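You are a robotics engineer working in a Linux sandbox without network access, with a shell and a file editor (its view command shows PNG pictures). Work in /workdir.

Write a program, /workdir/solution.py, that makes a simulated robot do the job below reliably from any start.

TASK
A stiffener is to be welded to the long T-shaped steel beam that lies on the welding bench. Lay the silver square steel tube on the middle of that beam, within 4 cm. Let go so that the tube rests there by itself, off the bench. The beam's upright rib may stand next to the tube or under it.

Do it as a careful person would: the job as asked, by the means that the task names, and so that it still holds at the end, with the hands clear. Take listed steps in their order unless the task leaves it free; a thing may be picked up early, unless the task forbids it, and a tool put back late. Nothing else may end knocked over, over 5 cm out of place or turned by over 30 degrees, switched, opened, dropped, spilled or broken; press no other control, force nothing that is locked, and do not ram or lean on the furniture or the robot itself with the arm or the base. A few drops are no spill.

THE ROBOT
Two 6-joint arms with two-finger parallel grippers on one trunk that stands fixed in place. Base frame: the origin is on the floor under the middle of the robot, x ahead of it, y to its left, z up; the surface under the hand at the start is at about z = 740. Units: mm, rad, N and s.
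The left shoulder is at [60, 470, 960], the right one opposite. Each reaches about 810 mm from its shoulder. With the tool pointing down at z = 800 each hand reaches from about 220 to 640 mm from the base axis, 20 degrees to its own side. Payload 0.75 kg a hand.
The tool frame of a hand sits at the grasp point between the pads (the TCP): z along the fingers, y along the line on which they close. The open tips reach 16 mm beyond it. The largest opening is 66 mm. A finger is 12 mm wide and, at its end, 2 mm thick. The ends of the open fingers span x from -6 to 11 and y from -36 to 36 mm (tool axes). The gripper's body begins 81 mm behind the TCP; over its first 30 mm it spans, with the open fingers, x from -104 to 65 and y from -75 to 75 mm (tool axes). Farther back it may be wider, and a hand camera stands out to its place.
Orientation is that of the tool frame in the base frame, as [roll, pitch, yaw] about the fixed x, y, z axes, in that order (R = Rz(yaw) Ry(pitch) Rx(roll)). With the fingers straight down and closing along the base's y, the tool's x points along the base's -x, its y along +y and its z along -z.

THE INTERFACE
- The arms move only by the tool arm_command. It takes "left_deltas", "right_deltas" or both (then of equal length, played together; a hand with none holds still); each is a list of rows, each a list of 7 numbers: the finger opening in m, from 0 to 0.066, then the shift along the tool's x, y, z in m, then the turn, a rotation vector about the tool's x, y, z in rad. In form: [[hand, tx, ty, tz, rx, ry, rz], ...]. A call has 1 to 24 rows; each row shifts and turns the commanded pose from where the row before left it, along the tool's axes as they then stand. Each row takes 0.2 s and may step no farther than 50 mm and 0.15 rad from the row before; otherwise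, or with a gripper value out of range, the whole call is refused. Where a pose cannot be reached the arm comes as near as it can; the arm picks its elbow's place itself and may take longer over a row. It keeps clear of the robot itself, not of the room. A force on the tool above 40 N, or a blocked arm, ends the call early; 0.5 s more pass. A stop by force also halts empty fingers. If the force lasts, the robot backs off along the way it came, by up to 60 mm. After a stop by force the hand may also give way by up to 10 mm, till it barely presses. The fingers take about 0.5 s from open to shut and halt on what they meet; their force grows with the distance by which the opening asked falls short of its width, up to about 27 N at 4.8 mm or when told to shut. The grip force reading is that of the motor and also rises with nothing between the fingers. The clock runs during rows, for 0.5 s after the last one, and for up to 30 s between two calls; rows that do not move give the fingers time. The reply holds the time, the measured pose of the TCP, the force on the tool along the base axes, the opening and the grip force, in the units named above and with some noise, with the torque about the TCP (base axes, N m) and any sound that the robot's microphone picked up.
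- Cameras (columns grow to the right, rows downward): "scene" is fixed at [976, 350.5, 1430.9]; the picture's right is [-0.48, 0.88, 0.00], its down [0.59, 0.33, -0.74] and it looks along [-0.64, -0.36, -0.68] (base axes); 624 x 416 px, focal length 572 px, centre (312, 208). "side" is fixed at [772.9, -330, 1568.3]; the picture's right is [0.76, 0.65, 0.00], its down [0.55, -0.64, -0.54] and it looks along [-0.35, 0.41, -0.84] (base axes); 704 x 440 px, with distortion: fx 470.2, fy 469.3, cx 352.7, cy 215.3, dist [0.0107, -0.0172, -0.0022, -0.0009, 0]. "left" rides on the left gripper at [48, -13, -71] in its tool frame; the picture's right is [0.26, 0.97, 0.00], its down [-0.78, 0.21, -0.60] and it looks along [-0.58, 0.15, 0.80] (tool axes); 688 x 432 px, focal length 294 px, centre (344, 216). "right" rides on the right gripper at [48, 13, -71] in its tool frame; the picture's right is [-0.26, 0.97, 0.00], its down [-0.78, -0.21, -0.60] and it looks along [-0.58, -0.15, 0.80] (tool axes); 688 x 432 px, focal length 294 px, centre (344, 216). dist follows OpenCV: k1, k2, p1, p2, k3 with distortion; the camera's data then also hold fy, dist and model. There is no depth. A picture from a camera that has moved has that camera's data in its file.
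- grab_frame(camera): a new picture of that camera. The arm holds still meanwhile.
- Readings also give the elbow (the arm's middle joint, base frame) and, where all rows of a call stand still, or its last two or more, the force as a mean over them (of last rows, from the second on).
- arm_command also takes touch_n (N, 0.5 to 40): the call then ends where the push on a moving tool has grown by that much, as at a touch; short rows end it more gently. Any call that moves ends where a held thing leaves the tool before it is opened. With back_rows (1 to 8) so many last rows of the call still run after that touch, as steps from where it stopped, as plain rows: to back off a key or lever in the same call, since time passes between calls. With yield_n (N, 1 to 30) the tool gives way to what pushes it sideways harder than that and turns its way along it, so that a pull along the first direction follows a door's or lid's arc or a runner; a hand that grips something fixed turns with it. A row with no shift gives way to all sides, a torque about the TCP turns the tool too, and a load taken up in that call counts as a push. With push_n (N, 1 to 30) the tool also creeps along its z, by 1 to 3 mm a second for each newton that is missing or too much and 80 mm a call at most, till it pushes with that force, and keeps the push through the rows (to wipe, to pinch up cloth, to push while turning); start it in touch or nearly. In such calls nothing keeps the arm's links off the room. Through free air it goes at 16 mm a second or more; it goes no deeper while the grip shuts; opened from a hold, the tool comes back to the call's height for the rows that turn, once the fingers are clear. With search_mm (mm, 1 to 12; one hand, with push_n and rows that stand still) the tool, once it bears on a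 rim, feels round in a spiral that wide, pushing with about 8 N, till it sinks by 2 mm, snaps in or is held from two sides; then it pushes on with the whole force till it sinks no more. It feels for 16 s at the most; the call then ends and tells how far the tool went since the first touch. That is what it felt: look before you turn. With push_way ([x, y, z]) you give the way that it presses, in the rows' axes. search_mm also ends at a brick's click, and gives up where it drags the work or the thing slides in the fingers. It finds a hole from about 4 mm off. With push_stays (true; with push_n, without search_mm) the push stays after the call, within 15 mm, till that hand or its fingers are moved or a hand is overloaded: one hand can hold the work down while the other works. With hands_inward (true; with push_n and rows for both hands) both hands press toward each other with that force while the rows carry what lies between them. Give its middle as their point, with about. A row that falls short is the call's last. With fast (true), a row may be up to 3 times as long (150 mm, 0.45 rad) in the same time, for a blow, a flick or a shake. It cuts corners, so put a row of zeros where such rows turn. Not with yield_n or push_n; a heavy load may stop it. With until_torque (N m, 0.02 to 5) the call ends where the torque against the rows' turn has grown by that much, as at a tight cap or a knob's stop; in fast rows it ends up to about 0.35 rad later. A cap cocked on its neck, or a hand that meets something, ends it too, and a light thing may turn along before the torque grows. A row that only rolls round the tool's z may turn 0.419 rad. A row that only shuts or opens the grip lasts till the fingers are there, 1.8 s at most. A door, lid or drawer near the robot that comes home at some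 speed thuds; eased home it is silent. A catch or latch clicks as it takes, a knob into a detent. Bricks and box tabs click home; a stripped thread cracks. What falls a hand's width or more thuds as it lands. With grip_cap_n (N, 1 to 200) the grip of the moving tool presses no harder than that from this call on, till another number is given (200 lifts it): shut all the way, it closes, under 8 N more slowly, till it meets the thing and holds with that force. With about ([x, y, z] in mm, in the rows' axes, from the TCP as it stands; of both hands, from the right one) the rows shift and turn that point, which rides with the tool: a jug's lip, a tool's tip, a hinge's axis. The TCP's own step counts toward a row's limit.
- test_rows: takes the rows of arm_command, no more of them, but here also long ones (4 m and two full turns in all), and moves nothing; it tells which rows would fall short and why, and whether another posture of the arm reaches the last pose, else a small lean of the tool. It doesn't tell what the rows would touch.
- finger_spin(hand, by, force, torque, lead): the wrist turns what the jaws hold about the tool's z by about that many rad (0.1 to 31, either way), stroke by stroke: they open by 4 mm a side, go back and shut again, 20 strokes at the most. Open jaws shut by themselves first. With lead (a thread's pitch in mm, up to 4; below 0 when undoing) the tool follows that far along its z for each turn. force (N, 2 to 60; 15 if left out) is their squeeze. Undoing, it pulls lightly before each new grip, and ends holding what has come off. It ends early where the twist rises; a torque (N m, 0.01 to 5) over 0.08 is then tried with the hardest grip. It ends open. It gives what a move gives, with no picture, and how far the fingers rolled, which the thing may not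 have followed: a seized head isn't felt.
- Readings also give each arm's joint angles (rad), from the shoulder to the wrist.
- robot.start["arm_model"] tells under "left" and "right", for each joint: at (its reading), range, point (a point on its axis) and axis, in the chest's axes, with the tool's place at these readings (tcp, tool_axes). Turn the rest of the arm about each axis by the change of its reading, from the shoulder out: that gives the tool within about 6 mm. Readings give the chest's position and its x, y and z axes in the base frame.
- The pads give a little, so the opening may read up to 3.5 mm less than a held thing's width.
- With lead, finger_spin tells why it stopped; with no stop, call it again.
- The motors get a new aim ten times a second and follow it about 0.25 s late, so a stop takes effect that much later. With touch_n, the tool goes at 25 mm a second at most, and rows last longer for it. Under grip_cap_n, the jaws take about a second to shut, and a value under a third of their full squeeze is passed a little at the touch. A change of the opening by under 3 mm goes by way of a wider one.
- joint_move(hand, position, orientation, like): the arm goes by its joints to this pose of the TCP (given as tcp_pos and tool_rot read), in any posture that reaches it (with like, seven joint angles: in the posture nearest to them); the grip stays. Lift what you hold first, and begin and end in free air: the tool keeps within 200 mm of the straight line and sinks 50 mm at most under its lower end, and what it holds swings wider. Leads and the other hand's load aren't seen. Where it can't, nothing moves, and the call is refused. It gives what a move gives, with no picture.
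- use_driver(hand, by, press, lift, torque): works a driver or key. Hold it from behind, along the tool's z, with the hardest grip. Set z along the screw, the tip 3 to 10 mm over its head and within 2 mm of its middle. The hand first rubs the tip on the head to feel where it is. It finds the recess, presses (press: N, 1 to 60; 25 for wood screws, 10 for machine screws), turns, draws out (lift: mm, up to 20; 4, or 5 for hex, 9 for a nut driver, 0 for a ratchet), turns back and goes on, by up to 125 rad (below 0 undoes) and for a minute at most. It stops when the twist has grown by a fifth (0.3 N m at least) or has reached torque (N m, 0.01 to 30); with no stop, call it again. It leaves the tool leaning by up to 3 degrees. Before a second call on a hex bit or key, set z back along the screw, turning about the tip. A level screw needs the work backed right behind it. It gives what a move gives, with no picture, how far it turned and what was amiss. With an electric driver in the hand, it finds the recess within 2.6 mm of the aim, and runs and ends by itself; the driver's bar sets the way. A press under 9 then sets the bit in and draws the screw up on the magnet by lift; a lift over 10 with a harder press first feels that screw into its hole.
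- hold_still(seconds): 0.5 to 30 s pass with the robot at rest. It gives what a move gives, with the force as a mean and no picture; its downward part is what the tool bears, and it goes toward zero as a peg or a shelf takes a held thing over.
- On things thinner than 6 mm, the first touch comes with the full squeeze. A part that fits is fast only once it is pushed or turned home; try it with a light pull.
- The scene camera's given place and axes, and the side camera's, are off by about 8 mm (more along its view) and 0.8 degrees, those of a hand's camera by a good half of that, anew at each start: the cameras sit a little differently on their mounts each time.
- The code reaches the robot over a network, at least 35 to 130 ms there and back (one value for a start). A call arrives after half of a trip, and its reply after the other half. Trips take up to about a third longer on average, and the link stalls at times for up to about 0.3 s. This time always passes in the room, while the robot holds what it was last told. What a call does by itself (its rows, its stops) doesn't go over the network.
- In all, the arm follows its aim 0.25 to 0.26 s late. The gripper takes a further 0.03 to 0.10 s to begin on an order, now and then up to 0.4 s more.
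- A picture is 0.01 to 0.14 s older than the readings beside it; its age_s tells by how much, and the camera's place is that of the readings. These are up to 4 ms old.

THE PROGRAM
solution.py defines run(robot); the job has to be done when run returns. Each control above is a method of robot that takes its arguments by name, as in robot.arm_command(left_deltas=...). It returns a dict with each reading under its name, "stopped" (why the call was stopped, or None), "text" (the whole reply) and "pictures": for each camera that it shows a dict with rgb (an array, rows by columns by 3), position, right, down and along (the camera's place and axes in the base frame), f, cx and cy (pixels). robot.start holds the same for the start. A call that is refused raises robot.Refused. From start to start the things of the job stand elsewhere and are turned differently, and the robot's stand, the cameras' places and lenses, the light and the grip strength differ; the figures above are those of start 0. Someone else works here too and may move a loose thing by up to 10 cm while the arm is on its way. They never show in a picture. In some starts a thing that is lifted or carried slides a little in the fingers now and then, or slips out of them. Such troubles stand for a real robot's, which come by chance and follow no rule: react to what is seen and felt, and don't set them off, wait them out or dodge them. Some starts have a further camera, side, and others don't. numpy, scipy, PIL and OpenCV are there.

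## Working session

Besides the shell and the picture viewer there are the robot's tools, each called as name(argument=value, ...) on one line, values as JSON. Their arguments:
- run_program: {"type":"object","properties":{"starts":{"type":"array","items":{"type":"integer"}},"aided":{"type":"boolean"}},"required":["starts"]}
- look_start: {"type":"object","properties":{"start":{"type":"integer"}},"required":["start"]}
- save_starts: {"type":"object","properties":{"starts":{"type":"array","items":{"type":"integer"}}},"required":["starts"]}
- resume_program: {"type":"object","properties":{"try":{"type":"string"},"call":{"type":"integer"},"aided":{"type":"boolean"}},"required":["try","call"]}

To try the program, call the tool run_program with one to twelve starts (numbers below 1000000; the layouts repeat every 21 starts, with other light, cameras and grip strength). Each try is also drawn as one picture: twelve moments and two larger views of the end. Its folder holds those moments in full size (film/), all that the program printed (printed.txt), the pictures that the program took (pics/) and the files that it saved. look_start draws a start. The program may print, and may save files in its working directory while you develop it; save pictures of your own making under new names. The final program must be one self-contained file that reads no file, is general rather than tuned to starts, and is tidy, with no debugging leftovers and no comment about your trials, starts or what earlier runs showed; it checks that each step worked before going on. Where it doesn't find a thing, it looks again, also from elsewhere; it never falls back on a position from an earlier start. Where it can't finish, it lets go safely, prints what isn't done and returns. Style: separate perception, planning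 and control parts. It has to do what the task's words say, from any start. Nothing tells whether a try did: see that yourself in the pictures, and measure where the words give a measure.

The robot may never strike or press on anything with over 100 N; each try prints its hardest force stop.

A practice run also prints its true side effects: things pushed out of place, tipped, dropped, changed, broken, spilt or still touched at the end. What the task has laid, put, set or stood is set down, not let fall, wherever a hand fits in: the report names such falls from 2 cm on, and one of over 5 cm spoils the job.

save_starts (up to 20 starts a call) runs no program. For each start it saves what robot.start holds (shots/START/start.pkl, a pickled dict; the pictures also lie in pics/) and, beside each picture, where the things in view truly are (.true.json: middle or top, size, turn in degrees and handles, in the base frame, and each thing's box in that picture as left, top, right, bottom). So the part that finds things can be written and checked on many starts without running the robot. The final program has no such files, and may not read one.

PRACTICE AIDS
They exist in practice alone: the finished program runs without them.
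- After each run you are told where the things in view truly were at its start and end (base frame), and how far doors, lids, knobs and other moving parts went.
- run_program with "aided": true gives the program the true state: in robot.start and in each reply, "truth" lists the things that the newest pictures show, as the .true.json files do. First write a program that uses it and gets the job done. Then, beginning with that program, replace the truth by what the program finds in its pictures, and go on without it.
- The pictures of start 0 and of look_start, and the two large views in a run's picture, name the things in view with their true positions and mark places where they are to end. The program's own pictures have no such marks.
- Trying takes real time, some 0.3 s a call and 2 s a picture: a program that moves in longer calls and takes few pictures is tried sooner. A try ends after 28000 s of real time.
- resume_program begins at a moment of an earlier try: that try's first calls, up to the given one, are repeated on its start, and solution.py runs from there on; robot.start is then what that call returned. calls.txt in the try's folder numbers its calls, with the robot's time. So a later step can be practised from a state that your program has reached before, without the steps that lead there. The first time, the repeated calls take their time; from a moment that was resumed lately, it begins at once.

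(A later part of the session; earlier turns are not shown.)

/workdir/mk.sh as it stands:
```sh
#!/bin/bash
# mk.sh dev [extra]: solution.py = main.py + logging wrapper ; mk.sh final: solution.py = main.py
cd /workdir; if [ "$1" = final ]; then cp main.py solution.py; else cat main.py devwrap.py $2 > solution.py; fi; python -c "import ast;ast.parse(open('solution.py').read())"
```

```bash
cd /workdir && sed -n 420,830p main.py
```

```text
            span, middle = np.linalg.norm(ends[1] - ends[0]), ends.mean(axis=0)
            if not (0.12 * shape.length < span < 1.15 * shape.length and in_work_area(middle, shape.length / 2)):
                break
            used += number == 0
            way = unit(ends[1] - ends[0])
            axes = np.column_stack([way, np.cross(UP, way), UP])
            pose = Pose(middle - axes @ [0, y, z], axes)
            slack = max(shape.length - span, 0) / 2 + 10
            shifts = np.arange(-slack, slack, 4.0)[:, None] * way
            points, ways, weights, _ = shape.outline(pose.inverse()(eye), shape.length / 24)
            placed = pose(points) + shifts[:, None]
            pixels = picture.project(back(placed))
            tangents = picture.project(back(placed + ways @ axes.T)) - pixels
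            _, distance, strength = picture.match(pixels, unit(tangents @ [[0, 1], [-1, 0]]))
            gain = (closeness(distance, strength, 1.8) - EdgeFit.UNMATCHED) * picture.shows(pixels)
            scores = gain @ weights / weights.sum() - 0.6 * picture.coloured(pixels).mean(axis=1)
            best = pose.shifted(shifts[scores.argmax()])
            if in_work_area(best.p):
                scored.append((scores.max(), best))
    chosen = []
    for score, pose in sorted(scored, key=lambda pair: -pair[0]):
        if len(chosen) < count and not any(same_place(pose, other, 15, 5 * DEG) for _, other in chosen):
            chosen.append((score, pose))
    return chosen


def in_work_area(point, margin=0.0):
    return 150 - margin < point[0] < 800 + margin and abs(point[1]) < 600 + margin


def same_place(a, b, distance, angle):
    return np.linalg.norm((a.p - b.p)[:2]) < distance and abs(a.R[:, 0] @ b.R[:, 0]) > np.cos(angle)


STILL, MOVED, LOST = "still", "moved", "lost"


class Scene:
    """Joint Gaussian estimate of the parts' poses and of each camera's error.

    Every block has six numbers, a shift and a turn. A hand's block is the error of its tool pose; a held
    tube's block is its pose in the tool frame.
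    """

    BLOCKS = ("tube", "beam", "scene", "side", "left", "right")
    LARGE_CHANGE = 15.0

    def __init__(self, start):
        self.state, self.cov = np.zeros(6 * len(self.BLOCKS)), np.zeros((6 * len(self.BLOCKS),) * 2)
        self.known, self.doubted, self.holder = set(), [], None
        self.given_mount, self.mount, self.last_read = {}, {}, {}
        for name in ("scene", "side"):
            self.loosen(name, 7.0, 0.7 * DEG)
        for hand in HANDS:
            self.loosen(hand, 4.0, 3.5 * DEG)
            self.last_read[hand] = Pose(start[hand + "_tcp_pos"], from_rpy(start[hand + "_tool_rot"]))

    def block(self, name):
        first = 6 * self.BLOCKS.index(name)
        return slice(first, first + 6)

    def loosen(self, name, shift, angle):
        block = self.block(name)
        self.cov[block, block] += np.diag(np.r_[np.ones(3) * shift, np.ones(3) * angle] ** 2)

    def assume(self, shape, pose, shift, angle):
        block = self.block(shape.name)
        self.state[block] = pose.six()
        self.cov[block, :] = self.cov[:, block] = 0
        self.loosen(shape.name, shift, angle)
        self.known.add(shape)

    def assume_lying(self, shape, pose, shift=20.0, angle=3 * DEG):
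        """The part lies about here: flat on the bench or, near the beam, perhaps on the flange or its edge."""
        unsure = shape is TUBE and self._overlaps_beam(pose)
        lying = level([*pose.p[:2], shape.rest_z + unsure * PLATE / 2], pose.R[:, 0])
        self.assume(shape, lying, np.array([shift, shift, unsure * PLATE / 2]),
                    np.array([unsure * 5 * DEG, unsure * 1 * DEG, angle]))

    def _overlaps_beam(self, tube):
        if BEAM not in self.known:
            return False
        middle_line = (self.pose(BEAM).inverse() @ tube)(np.outer(np.linspace(-0.5, 0.5, 9), [TUBE_LENGTH, 0, 0]))
        return bool((np.abs(middle_line[:, :2]) < np.array([BEAM_LENGTH, BEAM_WIDTH + TUBE_SIDE]) / 2).all(axis=1).any())

    def calibrate(self, picture, read, opening):
        hand = picture.name
        self.given_mount[hand] = read.inverse() @ picture.pose
        mount, support = calibrate_mount(picture, self.given_mount[hand], opening)
        self.mount[hand] = mount if support > 0.55 else self.given_mount[hand]
        return support > 0.55

    def true_tool(self, hand, read, state=None):
        error = (self.state if state is None else state)[self.block(hand)]
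        return Pose(read.p + error[:3], read.R @ turn(error[3:]))

    def reading_for(self, hand, true):
        error = self.state[self.block(hand)]
        return Pose(true.p - error[:3], true.R @ turn(-error[3:]))

    def note_move(self, hand, read):
        """The error of the tool pose drifts as the arm's posture changes."""
        step = self.last_read[hand].inverse() @ read
        travel, swing = np.linalg.norm(step.p), np.linalg.norm(rotvec_of(step.R))
        self.loosen(hand, 0.6 + 0.012 * travel + 8.0 * swing, (0.4 + 0.004 * travel) * DEG + 0.05 * swing)
        self.last_read[hand] = read

    def note_contact(self, hand):
        """A touch takes up the play in the joints."""
        self.loosen(hand, 1.5, 1.0 * DEG)

    def camera(self, picture, state=None):
        if picture.name in HANDS:
            read = picture.pose @ self.given_mount[picture.name].inverse()
            return self.true_tool(picture.name, read, state) @ self.mount[picture.name]
        error = (self.state if state is None else state)[self.block(picture.name)]
        return Pose(picture.pose.p + error[:3], picture.pose.R @ turn(error[3:]))

    def pose(self, shape, state=None):
        pose = Pose.of((self.state if state is None else state)[self.block(shape.name)])
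        if shape is TUBE and self.holder:
            return self.true_tool(self.holder, self.last_read[self.holder], state) @ pose
        return pose

    def grip(self):
        return Pose.of(self.state[self.block("tube")])

    def take(self, hand):
        """The pads centre the tube and turn it parallel to themselves."""
        held = self.true_tool(hand, self.last_read[hand]).inverse() @ self.pose(TUBE)
        along = held.R[:, 0] * np.sign(held.R[0, 0])
        aligned = Pose.of(np.r_[held.p * [1, 0, 1], np.pi, -np.arcsin(along[2]), 0])
        self.assume(TUBE, aligned, np.array([3.0, 1.0, 2.0]), np.array([1.5, 2.0, 0.8]) * DEG)
        self.note_contact(hand)
        self.holder = hand

    def release(self, on_flange=False):
        pose, hand, self.holder = self.pose(TUBE), self.holder, None
        self.note_contact(hand)
        if on_flange:
            self.assume(TUBE, level([*pose.p[:2], TUBE.rest_z + PLATE], pose.R[:, 0]),
                        np.array([3.0, 3.0, 0.3]), np.array([0.5, 0.2, 1.5]) * DEG)
        else:
            self.assume_lying(TUBE, pose, 15.0, 5 * DEG)
        self.disturb(BEAM)

    def disturb(self, shape):
        """The part has been touched and may have shifted a little."""
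        shift, angle = (3.0, 1.5 * DEG) if shape is TUBE else (2.0, 0.2 * DEG)
        self.loosen(shape.name, np.array([shift, shift, 0]), np.array([0, 0, angle]))

    def nudge(self, offset):
        """The tube has been pushed by about this much."""
        self.state[self.block("tube")][:3] += offset
        self.disturb(TUBE)
        self.disturb(BEAM)

    def doubt(self, shape):
        """Forgets the part; the next search tries this place last."""
        self.doubted.append((shape, self.pose(shape)))
        self.known.discard(shape)

    def _fit(self, picture, shapes, extra_cov=0.0):
        """Fits the parts to a picture without changing the estimate. Returns the fit and the parts it saw."""
        def model(state):
            camera, poses = self.camera(picture, state), {s: self.pose(s, state) for s in self.known}
            samples = [sample_outline(picture, camera, s, poses[s], [p for p in poses.items() if p[0] is not s])
                       for s in shapes]

            def in_camera(other):
                back = self.camera(picture, other).inverse()
                return np.vstack([(back @ self.pose(s, other))(sample[0]) for s, sample in zip(shapes, samples)])

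            numbers = np.concatenate([sample[2] + 100 * i for i, sample in enumerate(samples)])
            return (lambda other: picture.project(in_camera(other)), np.vstack([sample[1] for sample in samples]),
                    numbers, picture.focal[0] / in_camera(state)[:, 2])

        fit = EdgeFit(picture, model, self.state, self.cov + extra_cov)
        supports = [fit.support[fit.numbers // 100 == i] for i in range(len(shapes))]
        return fit, {s for s, support in zip(shapes, supports) if len(support) >= 25 and support.mean() >= 0.5}

    def _moved_cov(self, shape, picture):
        """Spread of a part that someone has shifted or that has slid in the fingers."""
        if shape is TUBE and self.holder:
            axes, shift, angle = np.eye(3), [15.0, 0.5, 7.0], [1.0, 8.0, 1.0]
        else:
            sees_ends = shape is TUBE or picture.name not in HANDS
            axes, shift, angle = self.pose(shape).R, [45.0 * sees_ends, 8.0, 0.0], [0.0, 0.0, 700.0 / shape.length]
        cov, first = np.zeros_like(self.cov), self.block(shape.name).start
        cov[first:first + 3, first:first + 3] = axes @ np.diag(shift) ** 2 @ axes.T
        cov[first + 3:first + 6, first + 3:first + 6] = np.diag(np.array(angle) * DEG) ** 2
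        return cov

    def track(self, picture, shapes, may_be_hidden=False):
        """Updates the estimate from a new picture; tells whether the parts are STILL, MOVED or LOST."""
        self._prepare(picture)
        if self.holder:
            self.loosen("tube", np.array([0.5, 0, 0.7]), np.array([0, 0.6, 0]) * DEG)
        still, seen = self._fit(picture, shapes)
        fit, result = still, STILL
        for shape in shapes:
            other, other_seen = self._fit(picture, shapes, self._moved_cov(shape, picture))
            ends = np.array([[-1, 0, 0], [1, 0, 0]]) * shape.length / 2
            change = self.pose(shape, other.mean)(ends) - self.pose(shape, still.mean)(ends)
            large = np.abs(change).max() > self.LARGE_CHANGE
            margin = 3.0 if large else 7.0  # small shifts are easily imagined
            if other.merit > max(still.merit + margin, fit.merit) and shape in other_seen:
                fit, seen, result = other, other_seen, MOVED if large else STILL
        if seen == set(shapes):
            self.state, self.cov = fit.mean, fit.cov
            return result
        if may_be_hidden:
            return STILL
        for shape in set(shapes) - seen:
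            self.doubt(shape)
        return LOST

    def _prepare(self, picture):
        if picture.name in HANDS:
            self.note_move(picture.name, picture.pose @ self.given_mount[picture.name].inverse())

    def find_missing(self, pictures):
        """Searches the pictures for the parts that are not known. Returns whether both are known then."""
        for shape in (BEAM, TUBE):
            for pose in [] if shape in self.known else self.candidates(shape, pictures)[:4]:
                self.assume_lying(shape, pose)
                if any([self._confirm(picture, shape) for picture in pictures]):
                    break
                self.known.discard(shape)
            if shape not in self.known:
                return False
        return True

    def _confirm(self, picture, shape):
        self._prepare(picture)
        fit, seen = self._fit(picture, (shape,))
        if seen:
            self.state, self.cov = fit.mean, fit.cov
        return bool(seen)

    def candidates(self, shape, pictures):
        """Places on the bench where the part may lie, those first that several pictures agree on."""
        found = []
        for picture in pictures:
            camera = self.camera(picture)
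            if shape is TUBE and BEAM in self.known:
                beam = self.pose(BEAM)
                points = BEAM.outline(beam.inverse()(camera.p), 1.0)[0]
                picture = picture.masked(picture.project(camera.inverse()(beam(points))), 2)
            found.append(propose(picture, camera, shape, 3))
        ranked = []
        for score, pose in (pair for pairs in found for pair in pairs):
            total = sum(max([s for s, other in pairs if same_place(pose, other, 35, 8 * DEG)], default=0)
                        for pairs in found)
            doubts = sum(part is shape and same_place(pose, other, 20, 8 * DEG) for part, other in self.doubted)
            if score > 0.12:
                ranked.append(((total + 0.1 * score) * 0.4 ** doubts, pose))
        chosen = []
        for _, pose in sorted(ranked, key=lambda pair: -pair[0]):
            if not any(same_place(pose, other, 35, 8 * DEG) for other in chosen):
                chosen.append(pose)
        return chosen


# ------------------------------------------------------------------ planning

GRIP_DEPTH = 1.0          # TCP below the tube's top face
HOVER = 36.0              # TCP above that while lining up
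CARRY_CLEARANCE = 13.0    # tube above the flange while it is carried
BESIDE = 85.0             # tube's middle from the rib's middle: before it moves over the flange,
TOUCH_DOWN = 41.0         # when it comes down on the flange with the finger well clear of the rib,
SET_DOWN = 33.0           # when it is let go with a finger between it and the rib,
SEATED = (TUBE_SIDE + PLATE) / 2  # and when it lies against the rib
ALONG_TOLERANCE = 15.0
FULL_OPENING = 66.0
FINGER_TIP, FINGER_EDGE = 16.0, -2.0  # in the tool frame: z of the tip, x of the edge away from the camera
PUSH_ROLL = 22 * DEG      # lifts one finger over the rib while the other pushes the tube
PUSH_DEPTH = 13.0         # pushing fingertip below the tube's top face
TUBE_WEIGHT = 5.0
POINTING_DOWN = np.diag([1.0, -1.0, -1.0])
LEANS = np.array([10, 14, 18, 23, 28]) * DEG
PICK, SEAT, SHIFT, DONE = "pick", "seat", "shift", "done"


class Layout:
    """The tube's place relative to the beam, as seen from one shoulder.

    The beam's axis points to that shoulder's side, and outward is from the rib to the tube.
    """

    def __init__(self, tube, beam, shoulder):
        self.centre = beam.p
        self.axis = beam.R[:, 0] * np.copysign(1, beam.R[:, 0] @ (shoulder - beam.p))
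        across = np.cross(UP, self.axis)
        self.outward = across * np.copysign(1, across @ (tube.p - beam.p))
        self.tube = level(tube.p, tube.R[:, 0] * np.copysign(1, tube.R[:, 0] @ self.axis))
        self.along = float(self.axis @ (tube.p - beam.p))
        self.out = float(self.outward @ (tube.p - beam.p))
        self.skew = float(np.arctan2(across @ self.tube.R[:, 0], self.axis @ self.tube.R[:, 0]))
        self.gap = self.out - SEATED

    def place(self, out, lift=0.0, along=0.0, skew=0.0):
        """Pose of a tube that is lift above the flange."""
        point = self.centre + self.outward * out + self.axis * along + UP * (PLATE + TUBE_SIDE / 2 + lift)
        return level(point, turn(UP * skew) @ self.axis)

    def pusher(self, lean, out, along, height=0.0):
        """Tool pose, rolled away from the rib, with the outer fingertip at this place, a little below the tube's top."""
        frame = self.place(out, TUBE_SIDE / 2 - PUSH_DEPTH + height, along)
        side = np.sign(frame.R[:, 1] @ self.outward)
        axes = frame.R @ turn([-side * PUSH_ROLL, 0, 0]) @ turn([0, lean, 0]) @ POINTING_DOWN
        return Pose(frame.p - axes @ [FINGER_EDGE, -side * FULL_OPENING / 2, FINGER_TIP], axes)

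    def next_step(self):
        if self.out > TOUCH_DOWN + 7.0 or abs(self.along) > (BEAM_LENGTH - TUBE_LENGTH) / 2:
            return PICK
        if self.gap > 3.0 or abs(self.skew) > 3 * DEG:
            return SEAT
        return SHIFT if abs(self.along) > ALONG_TOLERANCE else DONE

    def stroke(self):
        """First and last place (out, along) of the fingertip, for a push against the rib or from the tube's end."""
        if self.next_step() == SHIFT:
            return (SEATED + 3.0, self.along + TUBE_LENGTH / 2 + 14.0), (SEATED + 3.0, TUBE_LENGTH / 2)
        along = self.along + 2 * FINGER_EDGE
        return (self.out + TUBE_SIDE / 2 + 12.0, along), (SEATED + TUBE_SIDE / 2 - 4.0, along)

    def poses_needed(self, lean):
        """The tool poses of the next step; none if this shoulder is on the wrong side for it."""
        if self.next_step() == PICK:
            return [tool_at(frame, lean, height) for frame in (self.tube, self.place(SET_DOWN)) for height in (0.0, HOVER)]
        if self.next_step() == SHIFT and self.along < 0:
            return []
        return [self.pusher(lean, *place, height) for place in self.stroke() for height in (0.0, HOVER)]

    def pick_opening(self):
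        """As wide as the room between the tube and the rib allows."""
        return float(np.clip(TUBE_SIDE + self.gap - 2.0, TUBE_SIDE + 5.0, FULL_OPENING))

    def carry_path(self):
        """Tube poses from here to beside the beam's middle that keep its corners off the rib."""
        path = []
        for share in (0.25, 0.5, 0.75, 1.0):
            skew = self.skew * (1 - share)
            span = (TUBE_LENGTH * abs(np.sin(skew)) + TUBE_SIDE * np.cos(skew)) / 2
            out = max(self.out + share * (BESIDE - self.out), span + 30.0)
            path.append(self.place(out, CARRY_CLEARANCE, self.along * (1 - share), skew))
        return path


def tool_at(tube, lean, height=0.0, back=0.0):
    """Tool pose that closes across a level tube frame; the wrist leans along the tube's x, to spare reach."""
    point = tube.p + UP * (TUBE_SIDE / 2 - GRIP_DEPTH + height) + tube.R[:, 0] * back
    return Pose(point, tube.R @ turn([0, lean, 0]) @ POINTING_DOWN)


def overview_of(tube, lean):
    """Tool pose from which the hand camera sees the whole tube and the beam."""
    return tool_at(tube, lean, height=190.0, back=140.0)


def parking_path(model, pose):
    """Up, then back to the arm's own side."""
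    raised = Pose([*pose.p[:2], max(pose.p[2], BENCH_Z + 220.0)], pose.R)
    return raised, Pose([300.0, np.copysign(330.0, model.shoulder[1]), BENCH_Z + 340.0], model.tool.R)


def search_poses(model):
    """Tool poses from which a hand camera sweeps its side of the bench."""
    side = np.sign(model.shoulder[1])
    spots = [level([x, side * y, TUBE.rest_z], [0, side, 0]) for x, y in ((330, 200), (480, 200), (480, 0), (330, 0))]
    return [pose for pose in (overview_of(spot, LEANS[0]) for spot in spots) if model.reaches(pose)]


def choose_hand(models, tube, beam, preferred):
    """The hand for the next step, and the least lean with which its elbow stays well bent."""
    for least_bend in (0.95, 0.65, 0.35):
        options = []
        for hand, model in models.items():
            layout = Layout(tube, beam, model.shoulder)
            for rank, lean in enumerate(LEANS):
                poses = layout.poses_needed(lean)
                if poses and all(model.reaches(pose, least_bend) for pose in poses):
                    options.append((rank - 2 * (hand == preferred), np.linalg.norm(tube.p - model.shoulder), hand, lean))
                    break
        if options:
            return min(options)[2:]
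    return None


class ArmModel:
    """Kinematics of one arm in the base frame."""

    ELBOW = 2

    def __init__(self, start, hand):
        model = start["arm_model"][hand]
        chest = Pose(start["chest position"], Rotation.from_matrix(np.transpose(start["chest axes"])).as_matrix())
        self.joints = [i for i, axis in enumerate(model["axis"]) if any(axis)]
        self.home = np.array(model["at"])[self.joints]
        self.limits = np.array(model["range"])[self.joints]
        self.axes = unit(np.array(model["axis"])[self.joints]) @ chest.R.T
        self.pivots = chest(np.array(model["point"])[self.joints])
        self.tool = chest @ Pose(model["tcp"], Rotation.from_matrix(np.transpose(model["tool_axes"])).as_matrix())
        self.shoulder = self.pivots[1]

    def forward(self, angles):
        """Tool pose and Jacobian."""
        link, axes, pivots = Pose(np.zeros(3), np.eye(3)), [], []
        for axis, pivot, rotation in zip(self.axes, self.pivots, turn(self.axes * (angles - self.home)[:, None])):
            axes.append(link.R @ axis)
```

```bash
cd /workdir && sed -n 830,1243p main.py
```

```text
            axes.append(link.R @ axis)
            pivots.append(link(pivot))
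            link = link @ Pose(pivot - rotation @ pivot, rotation)
        tool = link @ self.tool
        return tool, np.hstack([np.cross(axes, tool.p - np.array(pivots)), axes]).T

    def inverse(self, pose, angles):
        """Joint angles for a pose, starting from the given ones; None if there are none near them."""
        for _ in range(40):
            tool, jacobian = self.forward(angles)
            error = np.r_[pose.p - tool.p, rotvec_of(pose.R @ tool.R.T)]
            step = np.linalg.lstsq(jacobian, error, rcond=None)[0]
            if np.abs(step).max() < 1e-6:
                return angles if np.abs(error).max() < 1e-2 else None
            angles = angles + step * min(1.0, 0.25 / np.abs(step).max())
            angles[self.ELBOW] = max(angles[self.ELBOW], 0.1)
        return None

    def reaches(self, pose, least_bend=0.35):
        angles = self.inverse(pose, self.home)
        return (angles is not None and angles[self.ELBOW] > least_bend
                and (angles > self.limits[:, 0] + 0.05).all() and (angles < self.limits[:, 1] - 0.05).all())


# ------------------------------------------------------------------ control

class Setback(Exception):
    """A step did not work; the job goes on from a fresh look."""


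class Arm:
    """Moves one arm along straight lines, in the frame of its own readings.

    Each joint trails its command by a load-dependent sag plus friction against its motion. The rows lead by
    both, and the sag is measured anew after each free move.
    """

    FRICTION = np.array([2.0, 23.0, 8.0, 1.0, 5.0, 1.5]) * 1e-3
    COMPLIANCE = 4e-6  # rad per N mm
    MAX_ROWS, MAX_SHIFT, MAX_TURN = 24, 48.0, 0.14

    def __init__(self, robot, hand):
        self.robot, self.hand, self.model = robot, hand, ArmModel(robot.start, hand)
        self._read(robot.start)
        self.command, self.sag, self.asked_opening = self.angles.copy(), np.zeros(6), FULL_OPENING

    def _read(self, reply):
        self.pose = Pose(reply[self.hand + "_tcp_pos"], from_rpy(reply[self.hand + "_tool_rot"]))
        self.opening, self.stopped = reply[self.hand + "_gripper_width"], reply.get("stopped")
        rough = np.array(reply[self.hand + "_joint angles"])[self.model.joints]
        exact = self.model.inverse(self.pose, rough)
        self.angles = rough if exact is None else exact

    def _send(self, steps):
        rows = [[self.asked_opening / 1000, *map(float, step)] for step in steps]
        for first in range(0, len(rows), self.MAX_ROWS):
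            self._read(self.robot.arm_command(**{self.hand + "_deltas": rows[first:first + self.MAX_ROWS]}))
            if self.stopped:
                self.command = self.angles + (0 if "measured" in self.stopped else self.sag)
                return

    def _joint_path(self, path, pace):
        angles, here = [self.angles], self.pose
        for there in path:
            swing = rotvec_of(here.R.T @ there.R)
            count = int(np.ceil(max(np.linalg.norm(there.p - here.p) / pace, np.linalg.norm(swing) / 0.1, 1)))
            for share in np.arange(1, count + 1) / count:
                pose = Pose(here.p + share * (there.p - here.p), here.R @ turn(share * swing))
                angles.append(self.model.inverse(pose, angles[-1]))
                if angles[-1] is None:
                    raise Setback(f"the {self.hand} arm cannot reach {np.round(pose.p)}")
            here = there
        return angles

    def _steps(self, first, last):
        """Rows that take the commanded pose from one set of joint angles to another."""
        whole = self.model.forward(first)[0].inverse() @ self.model.forward(last)[0]
        count = int(max(np.linalg.norm(whole.p) / self.MAX_SHIFT, np.linalg.norm(rotvec_of(whole.R)) / self.MAX_TURN)) + 1
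        poses = [self.model.forward(angles)[0] for angles in np.linspace(first, last, count + 1)]
        moves = [a.inverse() @ b for a, b in zip(poses, poses[1:])]
        return [np.r_[move.p / 1000, rotvec_of(move.R)] for move in moves]

    def move(self, *path, pace=30.0, free=True):
        """Goes through the poses at pace mm a row; free says that nothing is touched at the end."""
        angles, steps, direction = self._joint_path(path, pace), [], np.zeros(6)
        for before, after in zip(angles, angles[1:]):
            moving = np.abs(after - before) > 7e-4
            direction = np.where(moving, np.sign(after - before), direction)
            command = np.where(moving, after + self.sag + self.FRICTION * direction, self.command + after - before)
            steps += self._steps(self.command, command)
            self.command = command
        self._send(steps)
        if free and not self.stopped:
            sag = np.clip(self.command - self.angles - self.FRICTION * direction, -0.09, 0.09)
            self.sag = np.where(direction != 0, sag, self.sag)
        return self.pose.p - path[-1].p

    def relax(self):
        """Stops pressing: friction then holds the joints where they are."""
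        steps, self.command = self._steps(self.command, self.angles + self.sag), self.angles + self.sag
        self._send(steps)

    def expect_load(self, weight):
        self.sag = self.sag + self.COMPLIANCE * weight * self.model.forward(self.angles)[1][2]

    def set_opening(self, opening):
        self.asked_opening = opening
        self._send([np.zeros(6)])
        return self.opening


class Job:
    """The sequence: look, pick, carry low, set down on the flange, push against the rib, check."""

    ATTEMPTS = 9

    def __init__(self, robot):
        self.robot, self.scene = robot, Scene(robot.start)
        self.arms = {hand: Arm(robot, hand) for hand in HANDS}
        self.fixed_cameras = [name for name in robot.start["pictures"] if name not in HANDS]
        self.arm, self.lean, self.parked = None, LEANS[0], set()

    # looking

    def picture(self, name):
        return Picture(name, self.robot.grab_frame(camera=name)["pictures"][name])

    def hand_picture(self):
        return self.picture(self.arm.hand)

    def fixed_pictures(self):
        return [self.picture(name) for name in self.fixed_cameras]

    def layout(self):
        return Layout(self.scene.pose(TUBE), self.scene.pose(BEAM), self.arm.model.shoulder)

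    def search(self, pictures):
        """Finds the parts that are not known, with the arms out of the way and from above if need be."""
        if self.scene.find_missing(pictures):
            return
        for arm in self.arms.values():
            self.park(arm)
        fixed = self.fixed_pictures()
        if self.scene.find_missing(fixed):
            return
        for hand, arm in self.arms.items():
            for viewpoint in search_poses(arm.model):
                self.parked.discard(hand)
                arm.move(viewpoint)
                if self.scene.find_missing([self.picture(hand)] + fixed):
                    return
            self.park(arm)
        raise Setback("not found: " + ", ".join(s.name for s in (TUBE, BEAM) if s not in self.scene.known))

    def survey(self, pictures=None):
        """Ends with the working hand high over the tube, and both parts borne out by its camera."""
        for _ in range(4):
            if len(self.scene.known) < 2:
                self.search(pictures or self.fixed_pictures())
            self.take_position()
            fixed, close = self.fixed_pictures(), self.hand_picture()
            states = [self.scene.track(picture, (BEAM,), may_be_hidden=True) for picture in fixed]
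            if set(states + [self.scene.track(close, (TUBE, BEAM))]) == {STILL}:
                return
            pictures = [close] + fixed
        raise Setback("the hand camera does not bear out the tube and the beam")

    def expect_still(self, *shapes):
        if self.scene.track(self.hand_picture(), shapes) != STILL:
            raise Setback("the tube or the beam is not where it was")

    # moving

    def park(self, arm):
        if arm.hand not in self.parked:
            arm.move(*parking_path(arm.model, arm.pose))
            self.parked.add(arm.hand)

    def take_position(self):
        models = {hand: arm.model for hand, arm in self.arms.items()}
        choice = choose_hand(models, self.scene.pose(TUBE), self.scene.pose(BEAM), self.arm and self.arm.hand)
        if choice is None:
            self.scene.doubt(TUBE)
            raise Setback("the tube or the beam's middle is out of reach")
        hand, self.lean = choice
        for arm in self.arms.values():
            if arm.hand != hand:
                self.park(arm)
        self.arm = self.arms[hand]
        self.parked.discard(hand)
        self.go(overview_of(self.layout().tube, self.lean), within=(15.0, 20.0))

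    def tool(self):
        return self.scene.true_tool(self.arm.hand, self.arm.pose)

    def move(self, *path, pace, free=True):
        """One move through true tool poses. Returns by how much the hand missed the last."""
        miss = self.arm.move(*[self.scene.reading_for(self.arm.hand, pose) for pose in path], pace=pace, free=free)
        self.scene.note_move(self.arm.hand, self.arm.pose)
        if not free:
            self.scene.note_contact(self.arm.hand)
        if self.scene.holder and not self.holds_tube():
            raise Setback("the tube has slipped out of the fingers")
        return miss

    def go(self, *path, within=(2.5, 4.0), pace=30.0):
        """A move in free air, repeated till the hand is within these mm (across, up) of the last pose."""
        for _ in range(3):
            miss = self.move(*path, pace=pace)
            if np.linalg.norm(miss[:2]) < within[0] and abs(miss[2]) < within[1]:
                return
            path = path[-1:]
        if np.linalg.norm(miss) > 2 * max(within) + 2:
            raise Setback(f"the hand stays {np.linalg.norm(miss):.0f} mm off its aim")

    def come_down(self, pose):
        """In two stages, so that no joint reverses on the last stretch and its lag is known."""
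        self.move(pose.shifted(UP * 10.0), pace=8.0)
        return self.move(pose, pace=4.0)

    def rise(self, height):
        self.go(self.tool().shifted(UP * height), within=(8.0, 10.0), pace=8.0)

    def holds_tube(self):
        return TUBE_SIDE - 5 < self.arm.opening < TUBE_SIDE + 4

    def holding(self, tube):
        """The tool pose that brings the held tube to this pose."""
        return tube @ self.scene.grip().inverse()

    def line_up(self, aim, across):
        """Hovers at aim() and corrects by the hand camera till the fingers are in line."""
        for attempt in range(4):
            self.go(aim(), within=(4.0, 6.0) if attempt == 0 else (across, 6.0))
            self.expect_still(TUBE, BEAM)
            miss = aim().inverse()(self.tool().p)
            if abs(miss[1]) < across and np.linalg.norm(miss) < 9.0:
                return

    # steps

    def pick(self):
        opening = self.layout().pick_opening()
        if abs(self.arm.opening - opening) > 1.5:
            self.arm.set_opening(opening)
        room = (opening - TUBE_SIDE) / 2
        for _ in range(3):
            self.line_up(lambda: tool_at(self.layout().tube, self.lean, HOVER), max(1.5, room / 3))
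            self.come_down(tool_at(self.layout().tube, self.lean))
            self.expect_still(TUBE)
            miss = self.layout().tube.inverse()(self.tool().p) - [0, 0, TUBE_SIDE / 2 - GRIP_DEPTH]
            if (np.abs(miss) < [7.0, max(3.0, room / 2), 4.5]).all():
                break
            self.rise(HOVER - miss[2])
        else:
            raise Setback("the fingers do not get down beside the tube")
        self.arm.set_opening(0.0)
        if not self.holds_tube():
            self.arm.set_opening(opening)
            self.scene.disturb(TUBE)
            raise Setback("the fingers did not close on the tube")
        self.scene.take(self.arm.hand)
        self.arm.expect_load(TUBE_WEIGHT)

    def check_load(self, also_from_afar=False):
        """Looks at the held tube and the beam. Returns whether both are as they were."""
        picture = self.hand_picture()
        states = [self.scene.track(picture, (TUBE, BEAM))]
        if TUBE not in self.scene.known:
            raise Setback("the tube does not show in the fingers")
        if also_from_afar or states != [STILL]:
            fixed = self.fixed_pictures()
            if BEAM in self.scene.known:
                states += [self.scene.track(other, (BEAM,), may_be_hidden=True) for other in fixed]
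            elif not self.scene.find_missing(fixed + [picture]):
                raise Setback("the beam is not to be found")
        return all(state == STILL for state in states)

    def check_grip(self):
        tcp = self.scene.grip().inverse().p
        if TUBE_SIDE / 2 - tcp[2] + FINGER_TIP < 7.0 or abs(tcp[0]) > 30.0:
            raise Setback("the tube is poorly held")

    def carry(self):
        """Brings the tube low over the bench to just above its place on the flange."""
        layout = self.layout()
        lifted = layout.place(layout.out, CARRY_CLEARANCE, layout.along, layout.skew)
        self.go(self.holding(lifted), within=(8.0, 5.0), pace=8.0)
        self.check_load()
        for _ in range(4):
            self.check_grip()
            self.go(*map(self.holding, self.layout().carry_path()), within=(6.0, 4.0), pace=15.0)
            if self.check_load(also_from_afar=True) and self.move_over_flange():
                return
        raise Setback("the tube does not line up with the beam")

    def move_over_flange(self):
        for _ in range(4):
            self.go(self.holding(self.layout().place(TOUCH_DOWN, CARRY_CLEARANCE)), within=(4.0, 5.0), pace=10.0)
            still, layout = self.check_load(), self.layout()
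            if still and abs(layout.out - TOUCH_DOWN) < 4.0 and abs(layout.along) < 7.0 and abs(layout.skew) < 2 * DEG:
                return True
            if abs(layout.along) > 25.0 or layout.out > BESIDE:
                break
        return False

    def lower_onto(self, resting):
        """Lowers the held tube till what is under it stops the hand. Returns how far above resting that is."""
        for press in (7.0, 12.0, 18.0):
            miss = self.move(self.holding(resting.shifted(-UP * press)), pace=4.0, free=False)
            if miss[2] > 0.5 * press:
                break
        return miss[2] - press

    def open_and_rise(self, on_flange=False):
        """Opens no wider than fits between the tube and the rib, and draws the fingers straight up."""
        self.arm.expect_load(-TUBE_WEIGHT)
        self.arm.relax()
        self.arm.set_opening(TUBE_SIDE + 4.5)
        self.scene.release(on_flange)
        self.rise(HOVER)

    def set_down(self):
        """Touches down on the flange's edge, slides in till the flange bears the tube's middle, and lets go."""
        if abs(self.lower_onto(self.layout().place(TOUCH_DOWN))) > 6.0:
            raise Setback("the tube does not come to rest at the height of the flange")
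        for further in (0.0, 2.0):
            self.move(self.holding(self.layout().place(SET_DOWN - further)), pace=3.0, free=False)
            self.scene.disturb(BEAM)
            if not self.check_load():
                raise Setback("the beam has moved from under the tube")
            layout = self.layout()
            if layout.out < BEAM_WIDTH / 2:
                self.lower_onto(layout.place(layout.out, along=layout.along))
                self.open_and_rise(on_flange=True)
                return
        raise Setback("the tube's middle does not get over the flange")

    def push(self):
        """Pushes the tube on the flange to its place with one fingertip, too gently to shift the beam."""
        def ready(height=0.0):
            return self.layout().pusher(self.lean, *self.layout().stroke()[0], height)

        step = self.layout().next_step()
        if self.arm.opening < FULL_OPENING - 2:
            self.arm.set_opening(FULL_OPENING)
        self.line_up(lambda: ready(HOVER), 5.0)
        layout = self.layout()
        if layout.next_step() != step or not layout.poses_needed(self.lean):
            raise Setback("from close by, the tube is not where it seemed to be")
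        if np.abs(self.come_down(ready())).max() > 6.0:
            raise Setback("the fingertip does not get down beside the tube")
        end = layout.pusher(self.lean, *layout.stroke()[1])
        self.move(end, pace=3.0, free=False)
        clear = end.shifted(15.0 * unit(ready().p - end.p))
        self.scene.nudge(-layout.outward * layout.gap - layout.axis * layout.along * (step == SHIFT))
        self.move(clear, pace=5.0)
        self.rise(HOVER)

    def let_go(self):
        """Sets down whatever is held right where it is, and raises the hand."""
        if self.arm is None:
            return
        if self.scene.holder:
            if self.holds_tube():
                tube = self.scene.pose(TUBE)
                with contextlib.suppress(Setback):
                    self.lower_onto(level([*tube.p[:2], TUBE.rest_z], tube.R[:, 0]))
            if self.holds_tube():
                self.open_and_rise()
            else:
                self.scene.release()
        shortfall = BENCH_Z + BEAM_HEIGHT + HOVER + 10.0 - self.tool().p[2]
        if shortfall > 0:
            self.rise(shortfall)
        if self.arm.opening < FULL_OPENING - 2:
            self.arm.set_opening(FULL_OPENING)

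    def work(self):
        """Returns None when the job is done, else what is amiss."""
        pictures = [Picture(name, data) for name, data in self.robot.start["pictures"].items()]
        for picture in pictures:
            if picture.name in HANDS:
                self.scene.calibrate(picture, self.arms[picture.name].pose, self.arms[picture.name].opening)
        amiss = "the tube is not against the rib at the beam's middle"
        for attempt in range(self.ATTEMPTS + 1):
            try:
                self.survey(pictures if attempt == 0 else None)
                if self.layout().next_step() == DONE:
                    return None
                if attempt == self.ATTEMPTS:
                    break
                if self.layout().next_step() == PICK:
                    self.pick()
                    self.carry()
                    self.set_down()
                self.push()
            except (Setback, self.robot.Refused) as setback:
                amiss = str(setback)
                print("Setback:", amiss)
                with contextlib.suppress(Setback, self.robot.Refused):
                    self.let_go()
        return amiss


def run(robot):
    job = Job(robot)
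    amiss = job.work()
    if amiss:
        print("Not done: the tube is not known to rest on the beam's middle;", amiss)
    else:
        layout = job.layout()
        print(f"Done: the tube rests on the flange, {layout.out:.0f} mm beside the rib's middle "
              f"and {abs(layout.along):.0f} mm along from the beam's middle.")
```

```bash
cd /workdir && ls runs | tail -8 && cat x_drop.py && for d in runs/012_*; do echo == $d; grep -E "PRINT|STOP|find" $d/out.txt | cut -c1-200; done
```

```text
011_start25
011_start29
012_start1
012_start33
012_start34
012_start35
012_start37
012_start8

# test: the tube is let fall at some moment of the carry, unknown to the program
_key=int(0)
_go=Job.go;_cnt=[0,False]
def _g2(self,*p,**k):
    if self.scene.holder and not _cnt[1]:
        _cnt[0]+=1
        mode=int(self.robot.start['left_tcp_pos'][0]*10)%4
        if _cnt[0]==(2 if mode==0 else 3):
            _cnt[1]=True
            if mode==0: _go(self,p[1],**k)
            else: _go(self,self.holding(self.layout().place([0,42,47,55][mode],CARRY_CLEARANCE)),**k)
            print('drop mode',mode);self.arm.set_opening(50.0);self.arm.set_opening(0.0)
    return _go(self,*p,**k)
Job.go=_g2
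== runs/012_start1
   find ['scene', 'right', 'left', 'side'] True 56.4[b0.71/393] 78.5[b0.80/453] 74.8[b0.80/434] 33.7[b0.58/357] 11.6[t0.70/85] 0.0[t0.00/0] 0.0[t0.00/0] 5.3[t0.57/60] along 99.9 out 120.1 skew 19.8 z 
PRINT drop mode 3
PRINT Setback: the tube has slipped out of the fingers
PRINT Done: the tube rests on the flange, 21 mm beside the rib's middle and 9 mm along from the beam's middle.
== runs/012_start33
   find ['scene', 'right', 'left', 'side'] True 67.6[b0.73/446] 39.5[b0.78/241] 69.2[b0.78/422] 48.8[b0.68/365] 7.1[t0.55/83] 6.2[t0.67/51] 0.0[t0.00/0] 13.3[t0.78/83] along 100.0 out 121.2 skew 19.7 
PRINT drop mode 0
PRINT Setback: the tube has slipped out of the fingers
PRINT Done: the tube rests on the flange, 23 mm beside the rib's middle and 3 mm along from the beam's middle.
== runs/012_start34
   find ['scene', 'right', 'left', 'side'] True 61.0[b0.74/392] 64.5[b0.81/367] 66.3[b0.77/414] 27.7[b0.59/270] 7.1[t0.62/64] 13.5[t0.73/98] 0.0[t0.00/0] 3.5[t0.55/43] along 100.1 out 119.3 skew 20.0 
PRINT drop mode 2
PRINT Done: the tube rests on the flange, 21 mm beside the rib's middle and 3 mm along from the beam's middle.
== runs/012_start35
   find ['scene', 'right', 'left', 'side'] True 76.1[b0.78/452] 48.2[b0.72/333] 54.3[b0.83/298] 54.8[b0.69/400] 11.6[t0.70/83] 14.3[t0.70/111] 0.0[t0.00/0] 6.9[t0.63/65] along 100.2 out 119.9 skew 19.
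PRINT drop mode 1
PRINT Done: the tube rests on the flange, 23 mm beside the rib's middle and 2 mm along from the beam's middle.
== runs/012_start37
   find ['scene', 'right', 'left', 'side'] True 74.7[b0.74/483] 76.7[b0.76/479] 70.2[b0.78/420] 54.3[b0.76/338] 10.2[t0.68/80] 9.1[t0.80/58] 12.4[t0.80/75] 8.4[t0.59/84] along 100.0 out 120.5 skew 20.
PRINT drop mode 2
PRINT Setback: the tube has slipped out of the fingers
PRINT Done: the tube rests on the flange, 23 mm beside the rib's middle and 1 mm along from the beam's middle.
== runs/012_start8
   find ['scene', 'right', 'left', 'side'] True 34.1[b0.77/209] 49.0[b0.75/320] 72.2[b0.84/393] 44.8[b0.62/407] 12.1[t0.75/79] 0.0[t0.00/0] 0.0[t0.00/0] 11.3[t0.72/79] along 100.2 out 118.9 skew 20.0 
PRINT drop mode 3
PRINT Setback: the tube has slipped out of the fingers
PRINT Done: the tube rests on the flange, 20 mm beside the rib's middle and 3 mm along from the beam's middle.
```

```bash
cd /workdir && ./mk.sh dev && cat lib.py && cat along.py
```

```text
import pickle,json,glob,numpy as np,cv2
def load(n):
    s=pickle.load(open(f'shots/{n}/start.pkl','rb'))
    T={}
    for f in glob.glob(f'shots/{n}/pics/*.true.json'):
        for t in json.load(open(f))['things']: T[t['name']]=t
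    return s,T
import re,sys
# compares estimated along/out with truth for each track line
for f in sys.argv[1:]:
    sign=None;T=None;out=[]
    for l in open(f+'/out.txt'):
        m=re.search(r"hand \('(\w+)",l)
        if m: sign=1 if m[1]=='left' else -1
        m=re.search(r"T \[(-?\d+), (-?\d+), (\d+)\].* B \[(-?\d+), (-?\d+)\]",l)
        if m: T=list(map(int,m.groups()))
        m=re.search(r"track (\w+) (\w+).*along (\S+) out (\S+)",l)
        if m and T and sign:
            ta=(T[1]-T[4]); ea=float(m[3])*(sign if abs(float(m[3]))<60 else 1)
            out.append(f"{m[1][:2]}{'!' if m[2]!='still' else ''}{ea-ta:+.0f}/{float(m[4])-(T[3]-T[0]):+.0f}")
    print(f[-7:],' '.join(out))
```

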